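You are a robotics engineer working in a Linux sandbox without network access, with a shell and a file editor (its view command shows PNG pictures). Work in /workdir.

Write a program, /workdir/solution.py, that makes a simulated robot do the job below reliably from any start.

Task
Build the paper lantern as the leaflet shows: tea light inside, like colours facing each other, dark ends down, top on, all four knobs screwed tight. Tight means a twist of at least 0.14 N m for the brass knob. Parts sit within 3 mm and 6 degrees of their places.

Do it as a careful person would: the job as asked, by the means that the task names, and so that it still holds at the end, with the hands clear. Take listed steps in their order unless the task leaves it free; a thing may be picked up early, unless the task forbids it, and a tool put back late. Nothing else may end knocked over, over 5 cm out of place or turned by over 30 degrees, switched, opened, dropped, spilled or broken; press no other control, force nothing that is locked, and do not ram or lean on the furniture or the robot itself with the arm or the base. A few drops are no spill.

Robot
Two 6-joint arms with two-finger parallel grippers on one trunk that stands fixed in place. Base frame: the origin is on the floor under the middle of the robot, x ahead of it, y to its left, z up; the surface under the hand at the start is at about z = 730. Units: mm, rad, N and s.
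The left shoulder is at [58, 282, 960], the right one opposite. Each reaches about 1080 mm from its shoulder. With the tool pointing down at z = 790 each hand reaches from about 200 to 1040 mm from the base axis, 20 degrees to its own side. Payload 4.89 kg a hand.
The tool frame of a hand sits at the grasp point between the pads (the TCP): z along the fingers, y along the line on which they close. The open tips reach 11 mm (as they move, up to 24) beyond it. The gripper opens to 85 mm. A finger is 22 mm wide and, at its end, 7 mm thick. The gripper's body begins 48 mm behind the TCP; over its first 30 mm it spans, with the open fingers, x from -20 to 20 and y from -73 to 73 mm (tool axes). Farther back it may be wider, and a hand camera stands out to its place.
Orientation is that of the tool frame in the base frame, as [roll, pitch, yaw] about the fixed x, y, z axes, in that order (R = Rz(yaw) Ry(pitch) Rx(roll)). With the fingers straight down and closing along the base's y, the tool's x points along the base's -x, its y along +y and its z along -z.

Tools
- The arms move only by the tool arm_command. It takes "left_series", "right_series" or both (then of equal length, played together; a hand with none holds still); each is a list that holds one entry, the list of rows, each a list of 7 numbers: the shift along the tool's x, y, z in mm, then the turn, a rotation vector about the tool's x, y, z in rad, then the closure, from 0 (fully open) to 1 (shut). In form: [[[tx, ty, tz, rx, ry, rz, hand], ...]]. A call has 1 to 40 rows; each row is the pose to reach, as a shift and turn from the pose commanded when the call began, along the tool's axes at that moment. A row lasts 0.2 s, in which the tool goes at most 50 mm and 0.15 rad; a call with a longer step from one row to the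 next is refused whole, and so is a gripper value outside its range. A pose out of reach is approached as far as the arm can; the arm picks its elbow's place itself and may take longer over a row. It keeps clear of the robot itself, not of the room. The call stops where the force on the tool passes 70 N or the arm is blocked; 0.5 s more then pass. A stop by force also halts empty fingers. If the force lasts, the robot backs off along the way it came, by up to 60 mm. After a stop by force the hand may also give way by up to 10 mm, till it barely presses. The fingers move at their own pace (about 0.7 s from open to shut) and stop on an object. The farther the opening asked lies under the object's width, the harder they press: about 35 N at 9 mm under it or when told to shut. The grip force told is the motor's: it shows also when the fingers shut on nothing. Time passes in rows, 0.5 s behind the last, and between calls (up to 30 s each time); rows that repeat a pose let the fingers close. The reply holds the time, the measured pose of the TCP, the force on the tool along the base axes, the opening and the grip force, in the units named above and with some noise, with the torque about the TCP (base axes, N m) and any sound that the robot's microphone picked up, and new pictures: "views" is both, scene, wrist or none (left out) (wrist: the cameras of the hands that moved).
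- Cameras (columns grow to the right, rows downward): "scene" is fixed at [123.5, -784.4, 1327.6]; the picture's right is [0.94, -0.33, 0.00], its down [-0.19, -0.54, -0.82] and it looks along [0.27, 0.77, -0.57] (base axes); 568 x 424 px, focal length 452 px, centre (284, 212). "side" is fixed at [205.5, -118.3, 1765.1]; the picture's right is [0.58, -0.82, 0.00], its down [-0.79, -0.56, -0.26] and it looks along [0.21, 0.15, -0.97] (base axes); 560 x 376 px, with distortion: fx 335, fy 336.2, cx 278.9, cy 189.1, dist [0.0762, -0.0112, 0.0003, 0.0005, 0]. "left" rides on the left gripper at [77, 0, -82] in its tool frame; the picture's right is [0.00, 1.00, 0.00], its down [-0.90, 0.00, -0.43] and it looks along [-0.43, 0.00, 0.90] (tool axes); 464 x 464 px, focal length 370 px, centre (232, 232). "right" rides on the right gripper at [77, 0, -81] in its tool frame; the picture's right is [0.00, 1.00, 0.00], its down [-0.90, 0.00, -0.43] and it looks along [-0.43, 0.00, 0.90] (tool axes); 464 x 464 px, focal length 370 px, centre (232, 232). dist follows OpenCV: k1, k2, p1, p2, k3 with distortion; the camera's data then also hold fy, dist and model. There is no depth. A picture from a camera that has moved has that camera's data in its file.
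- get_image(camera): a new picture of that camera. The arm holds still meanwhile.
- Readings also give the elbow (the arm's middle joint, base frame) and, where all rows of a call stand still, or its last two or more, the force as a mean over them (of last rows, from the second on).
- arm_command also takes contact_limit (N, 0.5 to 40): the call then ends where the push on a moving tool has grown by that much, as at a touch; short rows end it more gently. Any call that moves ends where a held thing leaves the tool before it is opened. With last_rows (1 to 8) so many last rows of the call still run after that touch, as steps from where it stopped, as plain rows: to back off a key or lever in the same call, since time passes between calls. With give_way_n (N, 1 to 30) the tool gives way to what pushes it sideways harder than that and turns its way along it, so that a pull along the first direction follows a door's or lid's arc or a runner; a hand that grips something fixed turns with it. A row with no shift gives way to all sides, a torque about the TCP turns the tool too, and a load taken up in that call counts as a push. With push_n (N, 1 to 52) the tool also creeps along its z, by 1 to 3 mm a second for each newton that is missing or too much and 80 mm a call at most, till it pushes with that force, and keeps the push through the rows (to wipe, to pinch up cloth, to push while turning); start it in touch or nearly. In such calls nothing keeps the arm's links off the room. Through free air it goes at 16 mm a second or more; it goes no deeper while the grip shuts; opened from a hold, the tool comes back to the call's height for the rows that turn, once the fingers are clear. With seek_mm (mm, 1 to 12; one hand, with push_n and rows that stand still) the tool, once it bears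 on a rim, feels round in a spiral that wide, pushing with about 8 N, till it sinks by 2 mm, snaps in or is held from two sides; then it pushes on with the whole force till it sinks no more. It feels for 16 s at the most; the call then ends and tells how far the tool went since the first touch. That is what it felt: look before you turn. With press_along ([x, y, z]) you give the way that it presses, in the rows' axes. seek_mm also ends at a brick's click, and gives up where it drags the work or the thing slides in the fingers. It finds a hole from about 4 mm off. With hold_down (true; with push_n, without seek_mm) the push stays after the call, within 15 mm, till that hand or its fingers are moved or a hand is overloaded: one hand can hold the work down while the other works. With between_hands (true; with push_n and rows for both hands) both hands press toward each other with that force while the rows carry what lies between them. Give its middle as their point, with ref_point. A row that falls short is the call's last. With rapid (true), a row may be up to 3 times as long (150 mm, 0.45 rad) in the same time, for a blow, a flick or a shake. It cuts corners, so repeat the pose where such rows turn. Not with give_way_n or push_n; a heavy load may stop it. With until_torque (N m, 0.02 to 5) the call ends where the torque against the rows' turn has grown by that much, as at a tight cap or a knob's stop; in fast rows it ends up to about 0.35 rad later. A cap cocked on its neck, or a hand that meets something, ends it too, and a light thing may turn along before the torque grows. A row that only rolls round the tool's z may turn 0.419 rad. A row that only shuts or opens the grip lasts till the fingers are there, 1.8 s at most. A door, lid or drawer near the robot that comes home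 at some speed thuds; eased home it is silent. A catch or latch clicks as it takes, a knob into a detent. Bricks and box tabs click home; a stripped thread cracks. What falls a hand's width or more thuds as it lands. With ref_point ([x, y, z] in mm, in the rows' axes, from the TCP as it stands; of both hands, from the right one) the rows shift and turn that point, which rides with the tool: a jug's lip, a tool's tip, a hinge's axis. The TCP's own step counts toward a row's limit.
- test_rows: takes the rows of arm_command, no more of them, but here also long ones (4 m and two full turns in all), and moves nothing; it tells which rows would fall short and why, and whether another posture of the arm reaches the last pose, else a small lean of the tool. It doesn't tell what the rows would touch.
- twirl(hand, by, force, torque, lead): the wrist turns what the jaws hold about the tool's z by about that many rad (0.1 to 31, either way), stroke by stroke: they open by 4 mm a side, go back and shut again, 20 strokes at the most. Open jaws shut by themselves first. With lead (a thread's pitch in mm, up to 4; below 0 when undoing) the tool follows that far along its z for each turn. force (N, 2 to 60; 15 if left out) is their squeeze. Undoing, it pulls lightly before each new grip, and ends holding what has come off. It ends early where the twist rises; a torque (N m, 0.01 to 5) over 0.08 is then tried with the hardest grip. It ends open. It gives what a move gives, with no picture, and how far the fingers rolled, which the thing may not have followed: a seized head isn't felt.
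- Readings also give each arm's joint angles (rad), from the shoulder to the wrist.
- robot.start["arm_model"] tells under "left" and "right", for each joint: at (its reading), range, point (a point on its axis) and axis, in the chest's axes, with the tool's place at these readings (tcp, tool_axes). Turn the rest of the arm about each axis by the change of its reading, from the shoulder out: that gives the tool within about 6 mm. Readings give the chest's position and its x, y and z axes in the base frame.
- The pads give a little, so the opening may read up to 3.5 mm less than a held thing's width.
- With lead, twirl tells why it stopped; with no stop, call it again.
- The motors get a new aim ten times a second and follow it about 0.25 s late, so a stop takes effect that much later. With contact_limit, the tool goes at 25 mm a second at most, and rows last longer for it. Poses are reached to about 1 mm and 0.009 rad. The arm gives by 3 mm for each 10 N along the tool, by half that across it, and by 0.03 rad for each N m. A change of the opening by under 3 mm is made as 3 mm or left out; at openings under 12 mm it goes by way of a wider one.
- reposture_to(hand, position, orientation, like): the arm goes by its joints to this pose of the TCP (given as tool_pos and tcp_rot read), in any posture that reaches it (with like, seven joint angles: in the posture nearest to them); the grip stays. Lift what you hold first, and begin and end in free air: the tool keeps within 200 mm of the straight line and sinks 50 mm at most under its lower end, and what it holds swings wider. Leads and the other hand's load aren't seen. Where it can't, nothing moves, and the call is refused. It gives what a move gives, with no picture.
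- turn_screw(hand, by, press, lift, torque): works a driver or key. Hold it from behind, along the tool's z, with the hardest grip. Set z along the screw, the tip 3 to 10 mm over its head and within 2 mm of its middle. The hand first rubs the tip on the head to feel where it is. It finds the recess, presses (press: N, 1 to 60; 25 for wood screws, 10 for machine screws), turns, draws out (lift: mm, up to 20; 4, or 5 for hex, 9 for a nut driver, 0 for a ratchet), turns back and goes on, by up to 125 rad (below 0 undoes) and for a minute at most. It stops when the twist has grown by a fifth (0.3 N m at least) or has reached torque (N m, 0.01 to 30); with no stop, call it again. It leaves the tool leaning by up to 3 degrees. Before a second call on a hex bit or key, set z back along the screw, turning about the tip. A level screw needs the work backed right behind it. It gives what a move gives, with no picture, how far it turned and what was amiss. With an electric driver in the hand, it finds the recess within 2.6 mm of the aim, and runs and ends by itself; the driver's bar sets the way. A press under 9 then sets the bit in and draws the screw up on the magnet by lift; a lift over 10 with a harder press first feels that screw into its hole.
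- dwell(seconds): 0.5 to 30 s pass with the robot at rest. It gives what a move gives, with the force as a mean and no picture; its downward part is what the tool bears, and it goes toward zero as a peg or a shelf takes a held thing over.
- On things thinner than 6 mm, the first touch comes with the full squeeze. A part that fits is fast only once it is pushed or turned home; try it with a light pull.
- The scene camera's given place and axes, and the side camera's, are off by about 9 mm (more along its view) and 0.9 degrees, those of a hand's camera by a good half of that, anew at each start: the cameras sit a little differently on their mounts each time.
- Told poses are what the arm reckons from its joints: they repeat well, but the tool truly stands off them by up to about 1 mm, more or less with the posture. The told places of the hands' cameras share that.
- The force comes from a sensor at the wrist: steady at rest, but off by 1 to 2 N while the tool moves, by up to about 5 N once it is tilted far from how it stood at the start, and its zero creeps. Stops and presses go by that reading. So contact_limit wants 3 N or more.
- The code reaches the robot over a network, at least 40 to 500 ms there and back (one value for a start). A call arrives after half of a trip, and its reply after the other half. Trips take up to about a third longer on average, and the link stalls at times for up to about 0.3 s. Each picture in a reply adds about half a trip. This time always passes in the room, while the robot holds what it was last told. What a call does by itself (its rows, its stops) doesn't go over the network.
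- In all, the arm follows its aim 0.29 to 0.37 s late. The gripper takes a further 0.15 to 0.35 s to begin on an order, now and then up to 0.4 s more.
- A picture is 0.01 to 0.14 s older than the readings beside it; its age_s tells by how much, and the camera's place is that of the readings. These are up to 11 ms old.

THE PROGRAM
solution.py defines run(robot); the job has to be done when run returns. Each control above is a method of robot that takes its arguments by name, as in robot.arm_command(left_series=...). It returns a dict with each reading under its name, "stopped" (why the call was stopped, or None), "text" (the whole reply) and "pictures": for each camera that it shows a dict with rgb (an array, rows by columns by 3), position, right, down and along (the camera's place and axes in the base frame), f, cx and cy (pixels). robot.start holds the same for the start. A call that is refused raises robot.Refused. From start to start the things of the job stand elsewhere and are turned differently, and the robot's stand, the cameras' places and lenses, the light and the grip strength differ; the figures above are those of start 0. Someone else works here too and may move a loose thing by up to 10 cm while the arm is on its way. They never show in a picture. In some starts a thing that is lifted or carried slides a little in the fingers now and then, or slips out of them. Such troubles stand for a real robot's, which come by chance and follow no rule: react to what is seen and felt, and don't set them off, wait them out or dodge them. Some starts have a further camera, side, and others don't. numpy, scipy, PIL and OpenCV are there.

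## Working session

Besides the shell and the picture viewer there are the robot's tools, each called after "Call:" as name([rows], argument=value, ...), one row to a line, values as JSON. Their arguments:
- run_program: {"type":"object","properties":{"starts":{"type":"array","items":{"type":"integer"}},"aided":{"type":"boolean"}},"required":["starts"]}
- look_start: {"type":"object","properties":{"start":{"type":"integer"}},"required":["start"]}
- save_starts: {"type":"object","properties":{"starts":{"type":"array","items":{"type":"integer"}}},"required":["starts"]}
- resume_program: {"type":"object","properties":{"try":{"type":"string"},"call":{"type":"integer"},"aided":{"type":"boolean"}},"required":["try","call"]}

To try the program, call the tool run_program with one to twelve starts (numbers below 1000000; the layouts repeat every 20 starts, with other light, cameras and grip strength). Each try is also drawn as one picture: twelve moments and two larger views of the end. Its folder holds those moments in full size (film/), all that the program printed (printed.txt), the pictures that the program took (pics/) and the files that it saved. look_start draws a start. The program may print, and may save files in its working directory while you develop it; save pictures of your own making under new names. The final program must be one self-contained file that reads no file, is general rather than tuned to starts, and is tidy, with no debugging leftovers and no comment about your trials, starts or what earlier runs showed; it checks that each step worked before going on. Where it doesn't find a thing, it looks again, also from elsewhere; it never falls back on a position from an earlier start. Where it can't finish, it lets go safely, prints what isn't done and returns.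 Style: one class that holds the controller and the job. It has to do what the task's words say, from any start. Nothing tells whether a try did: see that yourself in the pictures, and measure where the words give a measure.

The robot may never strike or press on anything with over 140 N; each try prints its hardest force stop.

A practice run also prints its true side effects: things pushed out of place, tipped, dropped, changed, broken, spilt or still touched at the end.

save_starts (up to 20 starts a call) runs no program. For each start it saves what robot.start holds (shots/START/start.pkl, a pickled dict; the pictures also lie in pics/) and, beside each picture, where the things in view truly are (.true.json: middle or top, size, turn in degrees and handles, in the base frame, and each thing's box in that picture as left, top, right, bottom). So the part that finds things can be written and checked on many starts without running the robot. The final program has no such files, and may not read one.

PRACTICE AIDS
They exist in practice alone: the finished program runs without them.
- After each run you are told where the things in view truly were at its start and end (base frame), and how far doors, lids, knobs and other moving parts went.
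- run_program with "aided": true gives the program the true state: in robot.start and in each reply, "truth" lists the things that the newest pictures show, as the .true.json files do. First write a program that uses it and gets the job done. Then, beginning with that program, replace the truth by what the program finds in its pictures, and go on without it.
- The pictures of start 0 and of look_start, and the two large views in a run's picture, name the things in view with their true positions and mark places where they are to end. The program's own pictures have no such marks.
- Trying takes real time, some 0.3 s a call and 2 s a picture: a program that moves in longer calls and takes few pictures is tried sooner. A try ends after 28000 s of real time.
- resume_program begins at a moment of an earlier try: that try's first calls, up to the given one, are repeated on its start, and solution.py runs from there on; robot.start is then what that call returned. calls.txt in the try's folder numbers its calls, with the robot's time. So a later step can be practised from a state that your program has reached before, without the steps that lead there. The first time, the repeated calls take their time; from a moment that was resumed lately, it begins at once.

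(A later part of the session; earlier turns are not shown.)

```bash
                if thing.colour == step.colour and length(thing.frame[:2, 3] - head[:2]) < 25:
                    return thing, [shot]
        raise Trouble(f"no {step.part.name} was found")

    def sight_load(self, shot):
        """Measures how the part sits in the fingers, and how far it has slid down in them."""
        part, frame = self.held.part, shot.tool @ self.held.frame
        if part is PANEL:
            frame = fit([shot], part, frame, [0, 0.3, 0, 0.002, 0, 0.002], 2.5, pivot=part.waist).frame
            eye = apply(inverse(frame), shot.camera[:3, 3])
            ray = apply(inverse(frame), on_plane(shot, panel_corner(shot, frame), frame[2, 3] + PANEL_HEIGHT)) - eye
            slide = PANEL_HEIGHT - (eye + ray * (-44 - eye[0]) / ray[0])[2]
            frame = frame @ shift(z=-slide * (slide > 2))
        else:
            spread = [0.7, 0.4, 2, 0.005, 0.01 * (part is not LIGHT), 0.005 * (part.period > 0)]
            fits = [fit([shot], part, shift(z=-slide) @ frame, spread, 5.5, pivot=part.waist)
                    for slide in np.arange(0, part.height / 4 + 10, 2.5)]
            frame = max(fits, key=lambda result: result.support + 0.05 * (result is fits[0])).frame
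        self.held.frame = inverse(shot.tool) @ frame

    # --------------------------------------------------------------------------------- picking

    def obstacles(self, place, but=None):
        """Points on all that the hand has to keep clear of near a place. The room beyond the parts isn't known."""
        far = max(self.lantern[0, 3] + 150, place[0]) + 45
        beyond = [(far + 0.35 * z, y, self.arm.table + z) for y in range(-600, 601, 20) for z in range(0, 280, 20)]
        points = np.vstack([skin([*self.scenery(but), (shift(), STAND)], 6), beyond])
        return points[(points[:, 2] > self.ground(place) + 3) & (length(points[:, :2] - place[:2]) < 350)]

    def grasps(self, thing):
        """The ways to take a part, the cheapest first. A knob may also be taken anyhow, like a ball."""
        part, frames = thing.part, [(thing.frame, False)]
        if part is POST:
            frames.append((turned_over(part, thing.frame), False))
        if part is KNOB:
            frames.append((shift(*middle_of(part, thing.frame)) @ shift(z=-part.waist), True))
        lowest = skin(solids_of(part, thing.frame), 200)[:, 2].min() - 3 * (part is KNOB and not stands(thing.frame))
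        leans = [0] if part in (PANEL, TOP) else np.arange(-11, 12) * np.pi / 12
        grasps = []
        for (frame, anyhow), roll, lean in product(frames, np.arange(24) * np.pi / 12, leans):
            askew = abs(wrap(roll, part.period)) if part.period else 0
            tool = frame @ spin(z=roll) @ shift(z=part.waist) @ spin(y=np.pi + lean)
            if askew > (0.55 if part is POST and not stands(frame) else 0.01):
                continue
            if tool[2, 2] > -0.62 or abs(hand_yaw(tool)) > self.MAX_YAW:
                continue
            bite = bite_room(tool, part.width, tool[2, 3] - max(lowest, self.ground(tool[:3, 3])))
            detours = (lean != 0 or anyhow) + (abs(lean) > 0.9 or anyhow)
            cost = 3 * detours + lean ** 2 / 4 + 3 * (1 + tool[2, 2]) + abs(tool[2, 1]) + askew + 0.13 * abs(hand_yaw(tool))
            if bite > 0.5:
                grasps.append(Record(frame=frame @ spin(z=roll), tool=tool, lean=lean, bite=bite, cost=cost,
                                     direct=not detours, rest=None))
        return sorted(grasps, key=lambda grasp: grasp.cost)

    def find_rest(self, part, grasp):
        """Where a part that is taken this way can be put on the holder's board: standing, or else lying."""
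        holder = self.known(HOLDER)[0].frame
        tilt = 0 if abs(grasp.lean) < 0.9 else -np.sign(grasp.lean) * np.pi / 2
        under = part.width / 2 if tilt else part.waist
        hand = spin(y=tilt) @ spin(y=np.pi + grasp.lean)
        bite = min(grasp.bite, bite_room(hand, part.width, under))
        if abs(grasp.lean + tilt) > 0.9 or bite < 0.5:
            return None
        back, points = setback(part, bite), self.obstacles(holder[:3, 3], self.target)
        rests = []
        for x, yaw in product((0, -40, 40), np.arange(-2, 3) * np.pi / 4):
            place = upright(*apply(holder, (x, 0, BOARD_HEIGHT + under)), yaw)
            room = min(clearance(place @ hand @ back, part.width + 18, points),
                       gap(place @ spin(y=tilt) @ shift(z=-part.waist), part.solids[0][1], points) - 10)
            rests.append((2 * abs(yaw) + abs(x) / 40 - room, room, place @ hand @ back))
        for _, room, rest in sorted(rests, key=lambda entry: entry[0])[:5]:
            if room > 3 and self.can_reach(rest):
                return Record(tool=rest, bite=bite)
        return None

    def plan_grasp(self, thing):
        """The best way to take a part: along its axis, or with a stop on the holder's board. None if there is none."""
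        part, self.target = thing.part, thing
        points = self.obstacles(middle_of(part, thing.frame), thing)
        grasps = self.grasps(thing)
        for first in range(0, len(grasps), 25):
            batch = grasps[first:first + 25]
            for grasp in batch:
                grasp.room = clearance(grasp.tool @ setback(part, grasp.bite), part.width + 18, points)
            for grasp in sorted(batch, key=lambda grasp: grasp.cost - grasp.room / 15):
                if grasp.room < 0.5 or not self.can_reach(grasp.tool @ setback(part, grasp.bite)):
                    continue
                rest = None if grasp.direct else self.find_rest(part, grasp)
                if grasp.direct or rest:
                    grasp.tool = grasp.tool @ setback(part, (rest or grasp).bite)
                    grasp.rest = rest and rest.tool
                    return grasp
        return None

    def close_in(self, thing, shots):
        """Measures a part, hovers over it and measures it again. Gives the way to take it, if there is one."""
        part, screens = thing.part, self.scenery(thing)
        if part is KNOB:
            shots = self.look_around(middle_of(part, thing.frame), 150, 3, thing)
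            thing.frame = settle(shots, part, knob_pose(shots, middle_of(part, thing.frame)), screens).frame
        grasp = self.plan_grasp(thing)
        if grasp:
            self.arm.closure = 1 - (part.width + 18) / FULL_OPENING
            self.travel(grasp.tool @ shift(z=-self.HOVER))
            shot = self.shoot()
            seen = examine([*shots, shot], part, thing.frame, screens)
            if seen.support < 0.4 or support(shot, part, seen.frame, screens) < 0.3:
                self.things.remove(thing)
                raise Trouble(f"the {part.name} is no longer where it was")
            change, thing.frame = seen.frame @ inverse(thing.frame), seen.frame
            grasp.tool, grasp.frame = change @ grasp.tool, change @ grasp.frame
        return grasp

    def take_hold(self, part, frame, tool):
        """Comes in along the fingers and closes them on a part, which they centre and square up."""
        self.drive(tool @ shift(z=-self.HOVER + 5), step=15)
        self.feel(tool @ shift(z=2), 5, step=4)
        if length((self.tool() - tool)[:3, 3]) > 5:
            raise Trouble(f"the fingers met something on the way to the {part.name}")
        self.drive(self.arm.aim @ shift(z=-2))
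        self.grip(0)
        if not -min(3.5, part.width / 2) < self.opening() - part.width < 3.5:
            raise Trouble(f"the fingers didn't close on the {part.name}")
        frame = inverse(self.tool()) @ frame
        x, _, z = apply(frame, (0, 0, part.waist))
        slant = np.arctan2(frame[0, 2], frame[2, 2])
        self.held = Record(part=part, frame=shift(x, 0, z) @ spin(y=slant) @ shift(z=-part.waist), origin=tool)

    def pick(self, thing, grasp):
        self.things.remove(thing)
        self.lost = thing.frame[:3, 3]
        self.take_hold(thing.part, grasp.frame, grasp.tool)
        self.lost = None
        for limit in (8, 15):
            if self.feel(grasp.tool @ shift(z=-36), limit, step=5):
                return
        self.release()
        self.lost = thing.frame[:3, 3]
        raise Trouble(f"the {thing.part.name} is stuck")

    def release(self):
        width, self.held = self.opening(), None
        self.grip(width + 12)
        self.drive(self.arm.aim @ shift(z=-self.HOVER), step=10, rest=2)

    def set_down(self, tool):
        self.travel(shift(z=self.SLIDE) @ tool)
        self.feel(shift(z=-5) @ tool, 3)
        thing = loose(self.held.part, self.tool() @ self.held.frame)
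        self.release()
        return thing

    def fetch(self, step):
        """Takes a step's part along its axis; one that can't be taken so is first put where it can."""
        for _ in range(5):
            thing, shots = self.locate(step)
            grasp = self.close_in(thing, shots)
            if grasp is None:
                raise Trouble(f"there is no way to take the {step.part.name}")
            self.pick(thing, grasp)
            if grasp.direct:
                if step.part is KNOB:
                    self.travel(hand_down(*self.known(HOLDER)[0].frame[:2, 3], self.arm.aim[2, 3]))
                return
            self.things.append(self.set_down(grasp.rest))
        raise Trouble(f"the {step.part.name} couldn't be stood up")

    # --------------------------------------------------------------------------------- mounting

    def tool_for(self, frame):
        return frame @ inverse(self.held.frame)

    def height_over(self, seat):
        return (self.tool() @ self.held.frame)[2, 3] - seat[2, 3]

    def seat_of(self, step):
        """A step's seat, turned among its like turns so that the camera is near the robot's side."""
        seat = self.lantern @ step.seat
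        return seat @ spin(z=wrap(yaw_of(seat) + 0.3, step.part.period or np.pi / 2) - 0.3 - yaw_of(seat))

    def line_up(self, step):
        """Brings the part over its seat and measures both. Gives the picture."""
        for _ in range(3):
            seat = self.seat_of(step)
            outward = -np.sign(apply(inverse(seat), self.lantern[:3, 3])[1])
            self.travel(self.tool_for(seat @ shift(*np.multiply(step.part.peek, (1, outward, 1)))))
            shot = self.shoot()
            self.sight_load(shot)
            if self.sight_lantern(shot):
                return shot
            self.find_lantern()
        raise Trouble("the seat isn't in view")

    def lower(self, frame, depth, limit):
        """Lowers the part to depth below a pose or to a touch, which comes early if it has slid in the
        fingers. Gives its height over the pose."""
        above = self.tool_for(shift(z=self.SLIDE) @ frame)
        self.drive(above, step=15, rest=1)
        error = above @ inverse(self.tool())
        if length((apply(error, frame[:3, 3]) - frame[:3, 3])[:2]) > 0.7:
            self.drive(shift(z=3) @ error @ self.arm.aim, error @ self.arm.aim, step=1.5, rest=1, contact_limit=3)
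        self.feel(shift(z=-self.SLIDE - depth) @ self.arm.aim, limit)
        return self.height_over(frame)

    def enter_rods(self, step, radius):
        """Lowers a part onto the tips of its rods, feeling around within radius. Gives the seat if it went on."""
        for x, y in [(0, 0), *circle(radius, 0, count=6)[:6 * (radius > 0), :2]]:
            seat = self.seat_of(step) @ shift(x, y)
            if self.lower(at_height(seat, self.arm.table + ROD_HEIGHT), 8, 5) < -3:
                return seat
            self.drive(shift(z=8) @ self.arm.aim, step=3)
        return None

    def groove_mouth(self, step, shot):
        """The middle between the heads of the two grooves that take a panel, each post as it really stands."""
        seat, grooves = self.seat_of(step), []
        for x in (50, -50):
            post = seat @ shift(x, 0, SOCKET_FLOOR - BASE_HEIGHT)
            screens = [solid for solid in self.lantern_solids() if length((solid[0] - post)[:3, 3]) > 5]
            post = fit([shot], POST, post, [0.7, 0.7, 0.5, 0.003, 0.003, 0.05], 3.5, screens + self.load(shot.tool)).frame
            grooves.append(apply(post, (-np.sign(x) * 7.4, 0, POST_HEIGHT)))
        across = grooves[0] - grooves[1]
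        return upright(*np.mean(grooves, axis=0)[:2], self.arm.table + WALL_HEIGHT, np.arctan2(across[1], across[0]))

    def enter_grooves(self, step, shot):
        """Lowers a panel into its grooves, one corner first, so that each corner can be felt in by itself."""
        mouth, best, lowest = self.groove_mouth(step, shot), np.zeros(2), np.inf

        def panel(offsets, z):
            return mouth @ upright(0, offsets.mean(), z, (offsets[0] - offsets[1]) / 88)

        for nudge in [np.zeros(2), *(size * corner for size in (0.6, -0.6, 1.2, -1.2) for corner in np.eye(2))]:
            height = self.lower(panel(best + nudge, 0) @ spin(y=0.045), 6, 3)
            if height < -4.5:
                offsets = apply(inverse(mouth) @ self.tool() @ self.held.frame, [(44, 0, 0), (-44, 0, 0)])[:, 1]
                self.feel(self.tool_for(panel(offsets, -10)), 5)
                return panel(offsets, BASE_HEIGHT - WALL_HEIGHT)
            if height < lowest - 2:
                best, lowest = best + nudge, height
            self.drive(shift(z=11) @ self.arm.aim, step=3)
        return None

    def slide_home(self, seat):
        """Slides the held part down until it bears on something, and lets go."""
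        for limit in (5, 7):
            if self.height_over(seat) > self.SLIDE + 2:
                self.feel(self.tool_for(shift(z=self.SLIDE) @ seat), limit, step=4)
        for limit in (4, 7):
            if self.height_over(seat) > 2.5:
                self.feel(at_height(self.arm.aim, self.tool_for(seat)[2, 3] - 5), limit)
        self.release()

    def screw_tight(self):
        """Turns a knob until the twist rises, and once more to see that it stays. If it has slid in the
        fingers, they take it deeper after the first turn."""
        slid, self.held = self.held.frame[2, 3] - KNOB.grip, None
        for turn in (6.5, *[31] * 8):
            self.reply = self.robot.twirl(hand=self.arm.hand, by=turn, lead=THREAD_PITCH, torque=self.TIGHT)
            self.arm.aim = self.tool()
            if "rose to the torque" in (self.reply["stopped"] or "") and abs(self.reply["fingers rolled"]) < 1:
                return self.release()
            if slid > 1.5:
                self.feel(self.arm.aim @ shift(z=slid), 4)
                slid = 0
        raise Trouble("the knob doesn't come tight")

    def enter(self, step):
        """Brings the held part to where it only has to go straight down. Gives its seat."""
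        for radius in (0, 1.2, 2.2):
            shot = self.line_up(step)
            if step.part is LIGHT:
                seat = self.seat_of(step)
                self.lower(seat, -8, 4)
            else:
                seat = self.enter_grooves(step, shot) if step.part is PANEL else self.enter_rods(step, radius)
            if seat is not None:
                return seat
        raise Trouble(f"the {step.part.name} doesn't go in")

    def sight_seat(self, step):
        """How high the step's part stands over its seat; None if it isn't there."""
        part, seat = step.part, self.seat_of(step)
        head, yaw = apply(seat, (0, 0, part.height)), yaw_of(seat)
        self.arm.closure = 0.0
        height = max(head[2] - self.arm.table, ROD_HEIGHT) + 140
        shots = [self.look(head, height, turn, 0) for turn in (yaw, yaw - np.sign(yaw) * 1.3)]
        self.sight_lantern(shots[0])
        spread, best = [0.6, 0.6, 2, 0, 0, 0.1 * (part.period > 0)], None
        for rise in np.arange(0, min(part.height, 60), 4):
            result = fit(shots, head_of(part), shift(z=rise) @ self.seat_of(step), spread, 3.5, self.lantern_solids())
            if not best or result.support > best.support + 0.05:
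                best = result
            if best.support > 0.75:
                break
        return best.frame[2, 3] - seat[2, 3] if best.support > 0.55 else None

    def resume(self, step, height):
        """Takes hold of a part that stands high over its seat."""
        frame = shift(z=height) @ self.seat_of(step)
        tool = frame @ shift(z=step.part.grip) @ spin(y=np.pi)
        self.arm.closure = 1 - (step.part.width + 18) / FULL_OPENING
        self.travel(tool @ shift(z=-self.HOVER))
        self.take_hold(step.part, frame, tool)

    # ---------------------------------------------------------------------------------- the job

    def back_off(self):
        """Lifts the hand straight out of the work; an empty hand opens first."""
        height = self.crossing_height(self.arm.aim, self.arm.aim)
        if self.arm.aim[2, 3] < height:
            if not self.held:
                self.grip(min(self.opening() + 12, FULL_OPENING))
            self.drive(at_height(self.arm.aim, height), step=6)

    def persist(self, action, *arguments):
        for remaining in reversed(range(self.TRIES)):
            try:
                return action(*arguments)
            except Trouble as trouble:
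                print(f"{trouble}; {'trying again' if remaining else 'giving up'}")
                with suppress(Trouble):
                    self.back_off()
                if not remaining:
                    raise

    def carry_out(self, step):
        """One try at a step. A part that an earlier try left over its seat is taken up there."""
        height = self.sight_seat(step) if step.begun and not self.held else None
        step.begun = True
        if height is None:
            if not self.held:
                self.fetch(step)
            seat = self.enter(step)
        elif height > 2.5 or step.part is KNOB:
            self.resume(step, height)
            seat = self.seat_of(step)
        if self.held:
            self.screw_tight() if step.part is KNOB else self.slide_home(seat)
            height = self.sight_seat(step)
        if height is None or height > 2.5:
            self.lost = self.seat_of(step)[:3, 3]
            raise Trouble(f"the {step.part.name} isn't down on its seat")
        self.lost = None
        self.built.append((step.part, step.seat))

    def build(self):
        steps = leaflet()
        try:
            self.use("left")
            for action in (self.calibrate, self.read_rack, self.note_top):
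                self.persist(action)
            self.use("right")
            for action in (self.calibrate, self.take_stock):
                self.persist(action)
            while steps:
                self.use(steps[0].hand)
                self.persist(self.carry_out, steps[0])
                steps.pop(0)
            print("The lantern is built.")
        except Trouble:
            print("Not done:", ", ".join(step.part.name for step in steps))
            if self.held:
                with suppress(Trouble):
                    self.set_down(self.held.origin)
        with suppress(Trouble):
            self.park()


def run(robot):
    LanternBuilder(robot).build()
E
python3 - <<'E'
import os; os.chdir('/workdir')
def edit(p):
    global s, path
    path=p; s=open(p).read()
def rep(a,b):
    global s
    assert s.count(a)==1,(s.count(a),a)
    s=s.replace(a,b)
def between(a,b,new):
    global s
    i=s.index(a); j=s.index(b,i) if b else len(s)
    s=s[:i]+new+s[j:]
def save(): open(path,'w').write(s)
edit('src/a_head.py'); rep("from types import","from itertools import product\nfrom types import"); save()
edit('src/c_parts.py')
rep('''def middle_of''','''def loose(part, frame, colour=None):
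    return Record(part=part, frame=frame, colour=colour)


def middle_of''')
rep("CAMERA_LEAN = 0.445\n","CAMERA_LEAN = 0.445\nSTAND = np.array([block(3, 560, 720, 800, (160, 0))])\n")
s+='''

def setback(part, bite):
    """The shift from a part's waist to the TCP, so that the finger tips reach at most bite past the waist."""
    return shift(z=-max(part.grip - part.waist, tip_depth(part.width) - bite))


def clearance(tool, opening, points):
    """The least distance, up to 15 mm, from the hand to the points."""
    local = apply(inverse(tool), points)
    near = np.all((local > (-85, -90, -345)) & (local < (117, 90, 40)), axis=1)
    return min(gap(shift(), hand_blocks(opening), local[near]), 15.0)
'''
save()
edit('src/d_vision.py')
between("def visible","def outline",'''def hidden(eye, points, screens):
    """Which points have a block between them and the eye."""
    result = np.zeros(len(points), bool)
    for frame, blocks in screens:
        into = inverse(frame)
        start = apply(into, eye)
        rays = apply(into, points) - start
        reach = 1 - 0.3 / length(rays)
        rays[np.abs(rays) < 1e-9] = 1e-9
        a, b = (blocks[:, :1] + 0.1 - start) / rays, (blocks[:, 1:] - 0.1 - start) / rays
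        enter, leave = np.minimum(a, b).max(2), np.maximum(a, b).min(2)
        result |= np.any((enter < leave) & (enter < reach) & (leave > 0), axis=0)
    return result


def visible(shot, points, screens=(), border=4):
    """Which points lie in the picture with no block between them and the camera."""
    pixels = project(shot, points)
    size = np.array(shot.rgb.shape[1::-1])
    seen = np.all((pixels > border) & (pixels < size - 1 - border), axis=1)
    seen &= apply(inverse(shot.camera), points)[:, 2] > 20
    return seen & ~hidden(shot.camera[:3, 3], points, [*shot.screens, *screens])


''')
save()
edit('src/e_things.py'); rep("    if part is PANEL:\n        rack","    if part.name == PANEL.name:\n        rack"); save()
E
cat > devtail.py <<'E'

import pickle as _pk, traceback as _tb, time as _time, zlib as _zl
np.set_printoptions(precision=2, suppress=True, linewidth=200)
_log = open('log.txt', 'w')
def L(*a):
    print(*a, file=_log); _log.flush()
#CONFIG
class Proxy:
    """forces drops at a chosen path length of a carry (practice only)"""
    def __init__(self, robot): self.r=robot; self.left=None; self.rng=np.random.default_rng(_zl.crc32(np.asarray(robot.start['pictures']['left']['rgb']).tobytes())+SEED)
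    def __getattr__(self, n): return getattr(self.r, n)
    def arm_command(self, **k):
        key=[x for x in k if x.endswith('_series')][0]; rows=k[key][0]
        if self.left is not None and self.dev.held and self.dev.held.part in self.parts:
            p=np.vstack([np.zeros(3),np.array(rows)[:,:3]]); d=np.cumsum(length(np.diff(p,axis=0)))
            if d[-1]>self.left and self.dev.height_ok():
                i=int(np.searchsorted(d,self.left)); self.left=None; op=1-(self.dev.held.part.width+14)/85
                rows=[list(r) for r in rows[:i+2]]
                for r in rows[max(i-2,0):]: r[6]=op
                k[key]=[rows]; self.r.arm_command(**k)
                self.r.arm_command(**{key:[[[0,0,0,0,0,0,op]]*2]})
                r=dict(self.r.arm_command(**{key:[[[0,0,0,0,0,0,1]]*3]})); r['stopped']='forced: left the tool'; return r
            self.left-=d[-1]
        return self.r.arm_command(**k)
class Dev(LanternBuilder):
    n_shot = 0; drops={}; truth=None
    def __init__(self, robot):
        p=Proxy(robot); p.dev=self; super().__init__(p)
    def height_ok(self): return 'slide_home' not in self.where()
    def where(self):
        n=[f.name for f in _tb.extract_stack()[:-2] if f.name in vars(LanternBuilder) and f.name not in ('build','persist','carry_out','drive','feel','fetch','enter')]
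        return '/'.join(dict.fromkeys(n))
    def shoot(self):
        hand=self.arm.hand
        r = self.robot.get_image(camera=hand); picture = r["pictures"][hand]
        self.truth = r.get('truth')
        _pk.dump(dict(pic=picture, tool=self.tool(), opening=self.opening(), mount=self.arm.mount, hand=hand, tag=self.where(), truth=self.truth, lost=self.lost,
                      things=[(t.part.name,t.frame,t.colour) for t in self.things], built=[(p.name,f) for p,f in self.built], step=getattr(self,'step_name',None),
                      lantern=self.lantern, nbuilt=len(self.built), table=self.arm.table, held=self.held and (self.held.part.name, self.held.frame)), open(f's{self.n_shot:03d}.pkl','wb'))
        L(f'  shot {self.n_shot} {self.where()} t={self.reply["t"]}', self.tool()[:3,3].round(), f'{hand_yaw(self.tool()):.2f}')
        self.n_shot += 1
        return make_shot(picture, self.tool(), self.opening(), self.arm.mount)
    def drive(self, *g, **k):
        try: return super().drive(*g, **k)
        finally:
            r=self.reply; h=self.arm.hand
            if r['stopped'] or r.get('heard') or 'out of reach' in r['text']:
                L(f'    stop {self.where()} t={r["t"]}', self.tool()[:3,3], 'goal', g[-1][:3,3].round(1), 'F', r[h+'_contact_force'], 'w', self.opening(), 'touch' if 'changed by' in (r['stopped'] or '') else (r['stopped'] or 'REACH?')[:90], r.get('heard') or '')
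    def all_truth(self):
        tr={}
        for cam in ('scene','side',self.arm.hand):
            try:
                for x in self.robot.get_image(camera=cam).get('truth') or []: tr[(x['name'],tuple(x['centre']))]=x
            except Exception as e: pass
        return list(tr.values())
    def carry_out(self, step):
        L('STEP', step.part.name, step.colour, 't', self.reply['t'], 'cpu', round(_time.process_time())); self.step_name=(step.part.name,step.colour)
        p=self.robot; p.left=None; name=step.part.name
        if not step.begun and p.rng.random()<DROP.get(name,0) and self.drops.get(name,0)<MAXDROP:
            p.parts=[step.part]; p.left=p.rng.uniform(*{'tea light':(40,480),'post':(50,400),'panel':(60,430),'top':(40,380),'knob':(40,600)}[name]); L('  force drop at',round(p.left))
        try: return super().carry_out(step)
        except Trouble as t:
            L('TROUBLE', t)
            if 'slipped' in str(t):
                self.drops[name]=self.drops.get(name,0)+1
                at=self.tool()[:3,3]; ph='/'.join(dict.fromkeys(f.name for f in _tb.extract_tb(t.__traceback__) if f.name not in ('carry_out','drive','feel')))
                self.robot.dwell(seconds=1)
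                mine=[x for x in self.all_truth() if name in x['name'] and 'holder' not in x['name'] and (x['tilt']>2 or name in ('tea light','top'))]
                L('DROP', name, ph, 'tool', at.round(), 'base', self.lantern[:2,3].round(), [(x['centre'],x['tilt'],x['yaw']) for x in mine])
                if DATASET:
                    self.back_off(); self.look_around(np.array((*at[:2],self.arm.table+20)),380,4)
                    return
            raise
    def sight_load(self, shot):
        before=self.held.frame
        super().sight_load(shot); d=inverse(before)@self.held.frame
        tr=''
        if self.truth:
            P=self.held.part; hh={'tea light':18,'top':23}.get(P.name,P.height/2); c=apply(shot.tool@before,(0,0,hh))
            t=min(self.truth,key=lambda t:length(np.array(t['centre'])-c))
            tr=('TRUE', ((shot.tool@before)[:3,:3].T@(np.array(t['centre'])-c-(0,0,730-self.arm.table))).round(1), 'tilt', t['tilt'])
        L('    load', self.held.part.name[-5:], d[:3,3].round(1), (1000*turn_of(d)).round(), *tr)
    def sight_lantern(self, shot):
        before=self.lantern; r = super().sight_lantern(shot); d=inverse(before)@self.lantern
        L('    lantern', r, d[:2,3], round(1000*yaw_of(d),1), f'sup {support(shot, assembly(self.built), self.lantern, self.load(shot.tool)):.2f}'); return r
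    def pick(self, thing, g):
        L('    pick', thing.frame[:3,3].round(1), 'axis', thing.frame[:3,2], 'tool', g.tool[:3,3].round(1), g.tool[:3,2], f'yaw {hand_yaw(g.tool):.2f} lean {g.lean:.2f} room {g.room:.1f} bite {g.bite:.1f}', g.direct); super().pick(thing, g)
    def release(self):
        if self.held and 'slide_home' in self.where(): L(f'    home foot {(self.tool()@self.held.frame)[2,3]-self.arm.table:.1f}')
        super().release()
    def screw_tight(self):
        z=self.tool()[2,3]; super().screw_tight(); L(f'    screwed from {z:.1f} to {self.tool()[2,3]-45:.1f}', 't', self.reply['t'])
    def sight_seat(self, step):
        global fit
        _fit=fit; out=[]
        def f(*a, **k):
            r=_fit(*a,**k)
            if getattr(a[1],'name','')==step.part.name: out.append(f'{r.frame[2,3]-self.seat_of(step)[2,3]:.1f}:{r.support:.2f}')
            return r
        fit=f
        try: h=super().sight_seat(step); L('    seat', h if h is None else round(h,1), *out[:6]); return h
        finally: fit=_fit
_examine=examine
def examine(shots, part, frame, screens=()):
    r=_examine(shots, part, frame, screens); L('    examine', (r.frame[:3,3]-frame[:3,3]).round(1), f'sup {r.support:.2f}', [round(float(support(s,part,r.frame,screens)),2) for s in shots]); return r
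_leaflet=leaflet
def leaflet(): return [s for s in _leaflet() if s.part.name not in SKIP]
def run(robot):
    Dev(robot).build()
E
cat > mk.sh <<'E'
#!/bin/bash
# usage: mk.sh final | mk.sh "python config"
cd /workdir
if [ "$1" = final ]; then cat src/[a-z]_*.py > solution.py; else
cat src/[a-z]_*.py > solution.py; python3 - "$1" >> solution.py <<'P'
import sys
print(open('/workdir/devtail.py').read().replace('#CONFIG','DROP={}; SKIP=(); DATASET=False; SEED=0; MAXDROP=9\n'+sys.argv[1]))
P
fi
python3 -m py_compile solution.py && wc -l solution.py
E
cat > lg.sh <<'E'
#!/bin/bash
# usage: lg.sh run from_pattern n
sed 's/  */ /g; s/\[ /[/g; s/\. *\]/]/g; s/\. / /g' runs/$1/log.txt | grep -v calibrate | awk -v pat="$2" '$0~pat{p=1} p' | head -${3:-40} | cut -c1-${4:-190}
E
./mk.sh ""; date
```

```text
1540 solution.py
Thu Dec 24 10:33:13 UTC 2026
```

Call:
run_program(starts=[29,24], aided=true)

```text
start 29: the program ran to its end; ended at 1867 s after 750 calls; force stops 0; side effects: none; picture: runs/020_start29/film.png
truly, at the start (base frame, mm): lantern base middle [422.0, 15.0, 802.0], turned -101.0 degrees; battery tea light middle [437.0, -230.0, 756.0], turned -90.0 degrees; grooved post middle [502.0, -155.0, 793.0], turned -90.0 degrees; grooved post middle [502.0, -205.0, 793.0], turned -90.0 degrees; grooved post middle [502.0, -255.0, 793.0], turned -90.0 degrees; grooved post middle [502.0, -305.0, 793.0], turned -90.0 degrees; orange paper panel middle [373.0, 228.0, 790.0], turned -81.0 degrees; pink paper panel middle [418.0, 235.0, 790.0], turned -81.0 degrees; orange paper panel middle [462.0, 242.0, 790.0], turned -81.0 degrees; pink paper panel middle [507.0, 249.0, 790.0], turned -81.0 degrees; lantern top middle [589.0,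 68.0, 753.0], turned -90.0 degrees; brass knob middle [375.0, -155.0, 749.0], turned -90.0 degrees; brass knob middle [586.0, -224.0, 741.0], turned -22.0 degrees; brass knob middle [534.0, -314.0, 749.0], turned -90.0 degrees; brass knob middle [287.0, -215.0, 741.0], turned -20.0 degrees; panel holder middle [440.0, 238.0, 748.0], turned -81.0 degrees
truly, at the end (base frame, mm): lantern base middle [422.0, 16.0, 802.0], turned -101.0 degrees; battery tea light middle [421.0, 17.0, 765.0], turned -101.0 degrees; grooved post middle [481.0, 55.0, 802.0], turned 170.0 degrees; grooved post middle [462.0, -42.0, 802.0], turned 167.0 degrees; grooved post middle [383.0, 74.0, 802.0], turned 170.0 degrees; grooved post middle [364.0, -23.0, 802.0], turned -101.0 degrees; orange paper panel middle [471.0, 7.0, 804.0], turned -101.0 degrees; pink paper panel middle [432.0, 65.0, 804.0], turned -11.0 degrees; orange paper panel middle [374.0, 26.0, 804.0], turned -101.0 degrees; pink paper panel middle [413.0, -32.0, 804.0], turned -11.0 degrees; lantern top middle [423.0, 16.0, 880.0], turned 78.0 degrees; brass knob middle [481.0, 55.0, 876.0], turned -129.0 degrees; brass knob middle [383.0, 75.0, 876.0], turned -62.0 degrees; brass knob middle [534.0, -314.0, 749.0], turned -90.0 degrees; brass knob middle [461.0, -43.0, 876.0], turned -61.0 degrees; orange t-shirt middle [651.0, 603.0, 766.0], its own corners (two of the hem, then the upper outer ends) [[655.0, 524.0, 735.0], [647.0, 596.0, 735.0], [749.0, 652.0, 735.0], [574.0, 548.0, 735.0]], the middle of its top edge [674.0, 687.0, 739.0], 21% lying open
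the knob is no longer where it was; trying again
the knob is no longer where it was; trying again
the knob is no longer where it was; trying again
the knob is no longer where it was; trying again
the knob is no longer where it was; trying again
the knob is no longer where it was; trying again
the knob is no longer where it was; trying again
the knob is no longer where it was; giving up
Not done: knob

start 24: the program ran to its end; ended at 1355 s after 769 calls; force stops 0; side effects: none; picture: runs/020_start24/film.png
truly, at the start (base frame, mm): lantern base middle [463.0, 75.0, 802.0], turned -75.0 degrees; battery tea light middle [487.0, -175.0, 756.0], turned -96.0 degrees; grooved post middle [559.0, -108.0, 793.0], turned -96.0 degrees; grooved post middle [554.0, -158.0, 793.0], turned -96.0 degrees; grooved post middle [549.0, -207.0, 793.0], turned -96.0 degrees; grooved post middle [543.0, -257.0, 793.0], turned -96.0 degrees; orange paper panel middle [427.0, 310.0, 790.0], turned -87.0 degrees; pink paper panel middle [472.0, 312.0, 790.0], turned -87.0 degrees; orange paper panel middle [517.0, 314.0, 790.0], turned -87.0 degrees; pink paper panel middle [562.0, 315.0, 790.0], turned -87.0 degrees; lantern top middle [646.0, 103.0, 753.0], turned -83.0 degrees; brass knob middle [433.0, -94.0, 749.0], turned -96.0 degrees; brass knob middle [642.0, -298.0, 741.0], turned 81.0 degrees; brass knob middle [649.0, -176.0, 741.0], turned 7.0 degrees; brass knob middle [636.0, -208.0, 740.0], turned 104.0 degrees; panel holder middle [494.0, 313.0, 748.0], turned -87.0 degrees
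truly, at the end (base frame, mm): lantern base middle [463.0, 75.0, 802.0], turned -75.0 degrees; battery tea light middle [462.0, 75.0, 765.0], turned -81.0 degrees; grooved post middle [525.0, 40.0, 802.0], turned -165.0 degrees; grooved post middle [402.0, 110.0, 802.0], turned -165.0 degrees; grooved post middle [428.0, 14.0, 802.0], turned -76.0 degrees; orange paper panel middle [511.0, 88.0, 804.0], turned -75.0 degrees; pink paper panel middle [451.0, 124.0, 804.0], turned 15.0 degrees; orange paper panel middle [416.0, 62.0, 804.0], turned -74.0 degrees; pink paper panel middle [478.0, 26.0, 804.0], turned 15.0 degrees; lantern top middle [463.0, 76.0, 880.0], turned -75.0 degrees; brass knob middle [498.0, 137.0, 876.0], turned -147.0 degrees; brass knob middle [642.0, -298.0, 741.0], turned 81.0 degrees; brass knob middle [489.0, -176.0, 749.0], turned 44.0 degrees; brass knob middle [486.0, -216.0, 748.0], turned 71.0 degrees; panel holder middle [493.0, 312.0, 748.0], turned -88.0 degrees; orange t-shirt middle [701.0, 653.0, 766.0], its own corners (two of the hem, then the upper outer ends) [[705.0, 574.0, 735.0], [697.0, 646.0, 735.0], [799.0, 702.0, 735.0], [624.0, 598.0, 735.0]], the middle of its top edge [724.0, 737.0, 739.0], 21% lying open
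the panel isn't down on its seat; trying again
the knob slipped out of the fingers; trying again
the knob slipped out of the fingers; trying again
the knob is no longer where it was; trying again
the knob is no longer where it was; trying again
the knob slipped out of the fingers; trying again
the knob is no longer where it was; trying again
the knob is no longer where it was; trying again
the knob is no longer where it was; giving up
Not done: knob, knob, knob
```

```bash
cd /workdir && ls && wc -l src/*.py devtail.py dev.py && cat mk.sh lg.sh && ls runs | tail -20
```

```text
__pycache__
dev.py
devtail.py
ex1.py
ex10.py
ex2.py
ex3.py
ex4.py
ex5.py
ex6.py
ex6base.py
ex7.py
ex8.py
ex9.py
fix6.pkl
g1.py
g10.py
g11.py
g12.py
g13.py
g14.py
g15.py
g16.py
g2.py
g3.py
g4.py
g5.py
g6.py
g7.py
g8.py
g9.py
lg.sh
lib.py
mk.sh
mont.py
old1
old2
old3
pics
runs
shots
solution.py
src
start0
t1.py
t10.py
t2.py
t3.py
t4.py
t5.py
t6.py
t7.py
t8.py
t9.py
v
   20 src/a_head.py
  132 src/b_geom.py
  190 src/c_parts.py
  271 src/d_vision.py
  118 src/e_things.py
  698 src/f_ctl.py
  109 devtail.py
   41 dev.py
 1579 total
#!/bin/bash
# usage: mk.sh final | mk.sh "python config"
cd /workdir
if [ "$1" = final ]; then cat src/[a-z]_*.py > solution.py; else
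cat src/[a-z]_*.py > solution.py; python3 - "$1" >> solution.py <<'P'
import sys
print(open('/workdir/devtail.py').read().replace('#CONFIG','DROP={}; SKIP=(); DATASET=False; SEED=0; MAXDROP=9\n'+sys.argv[1]))
P
fi
python3 -m py_compile solution.py && wc -l solution.py
#!/bin/bash
# usage: lg.sh run from_pattern n
sed 's/  */ /g; s/\[ /[/g; s/\. *\]/]/g; s/\. / /g' runs/$1/log.txt | grep -v calibrate | awk -v pat="$2" '$0~pat{p=1} p' | head -${3:-40} | cut -c1-${4:-190}
016_start23
016_start25
016_start27
016_start28
017_start22
017_start23
017_start27
017_start28
017_start29
017_start30
017_start31
017_start32
017_start33
017_start34
017_start35
017_start36
018_start35
019_start35
020_start24
020_start29
```

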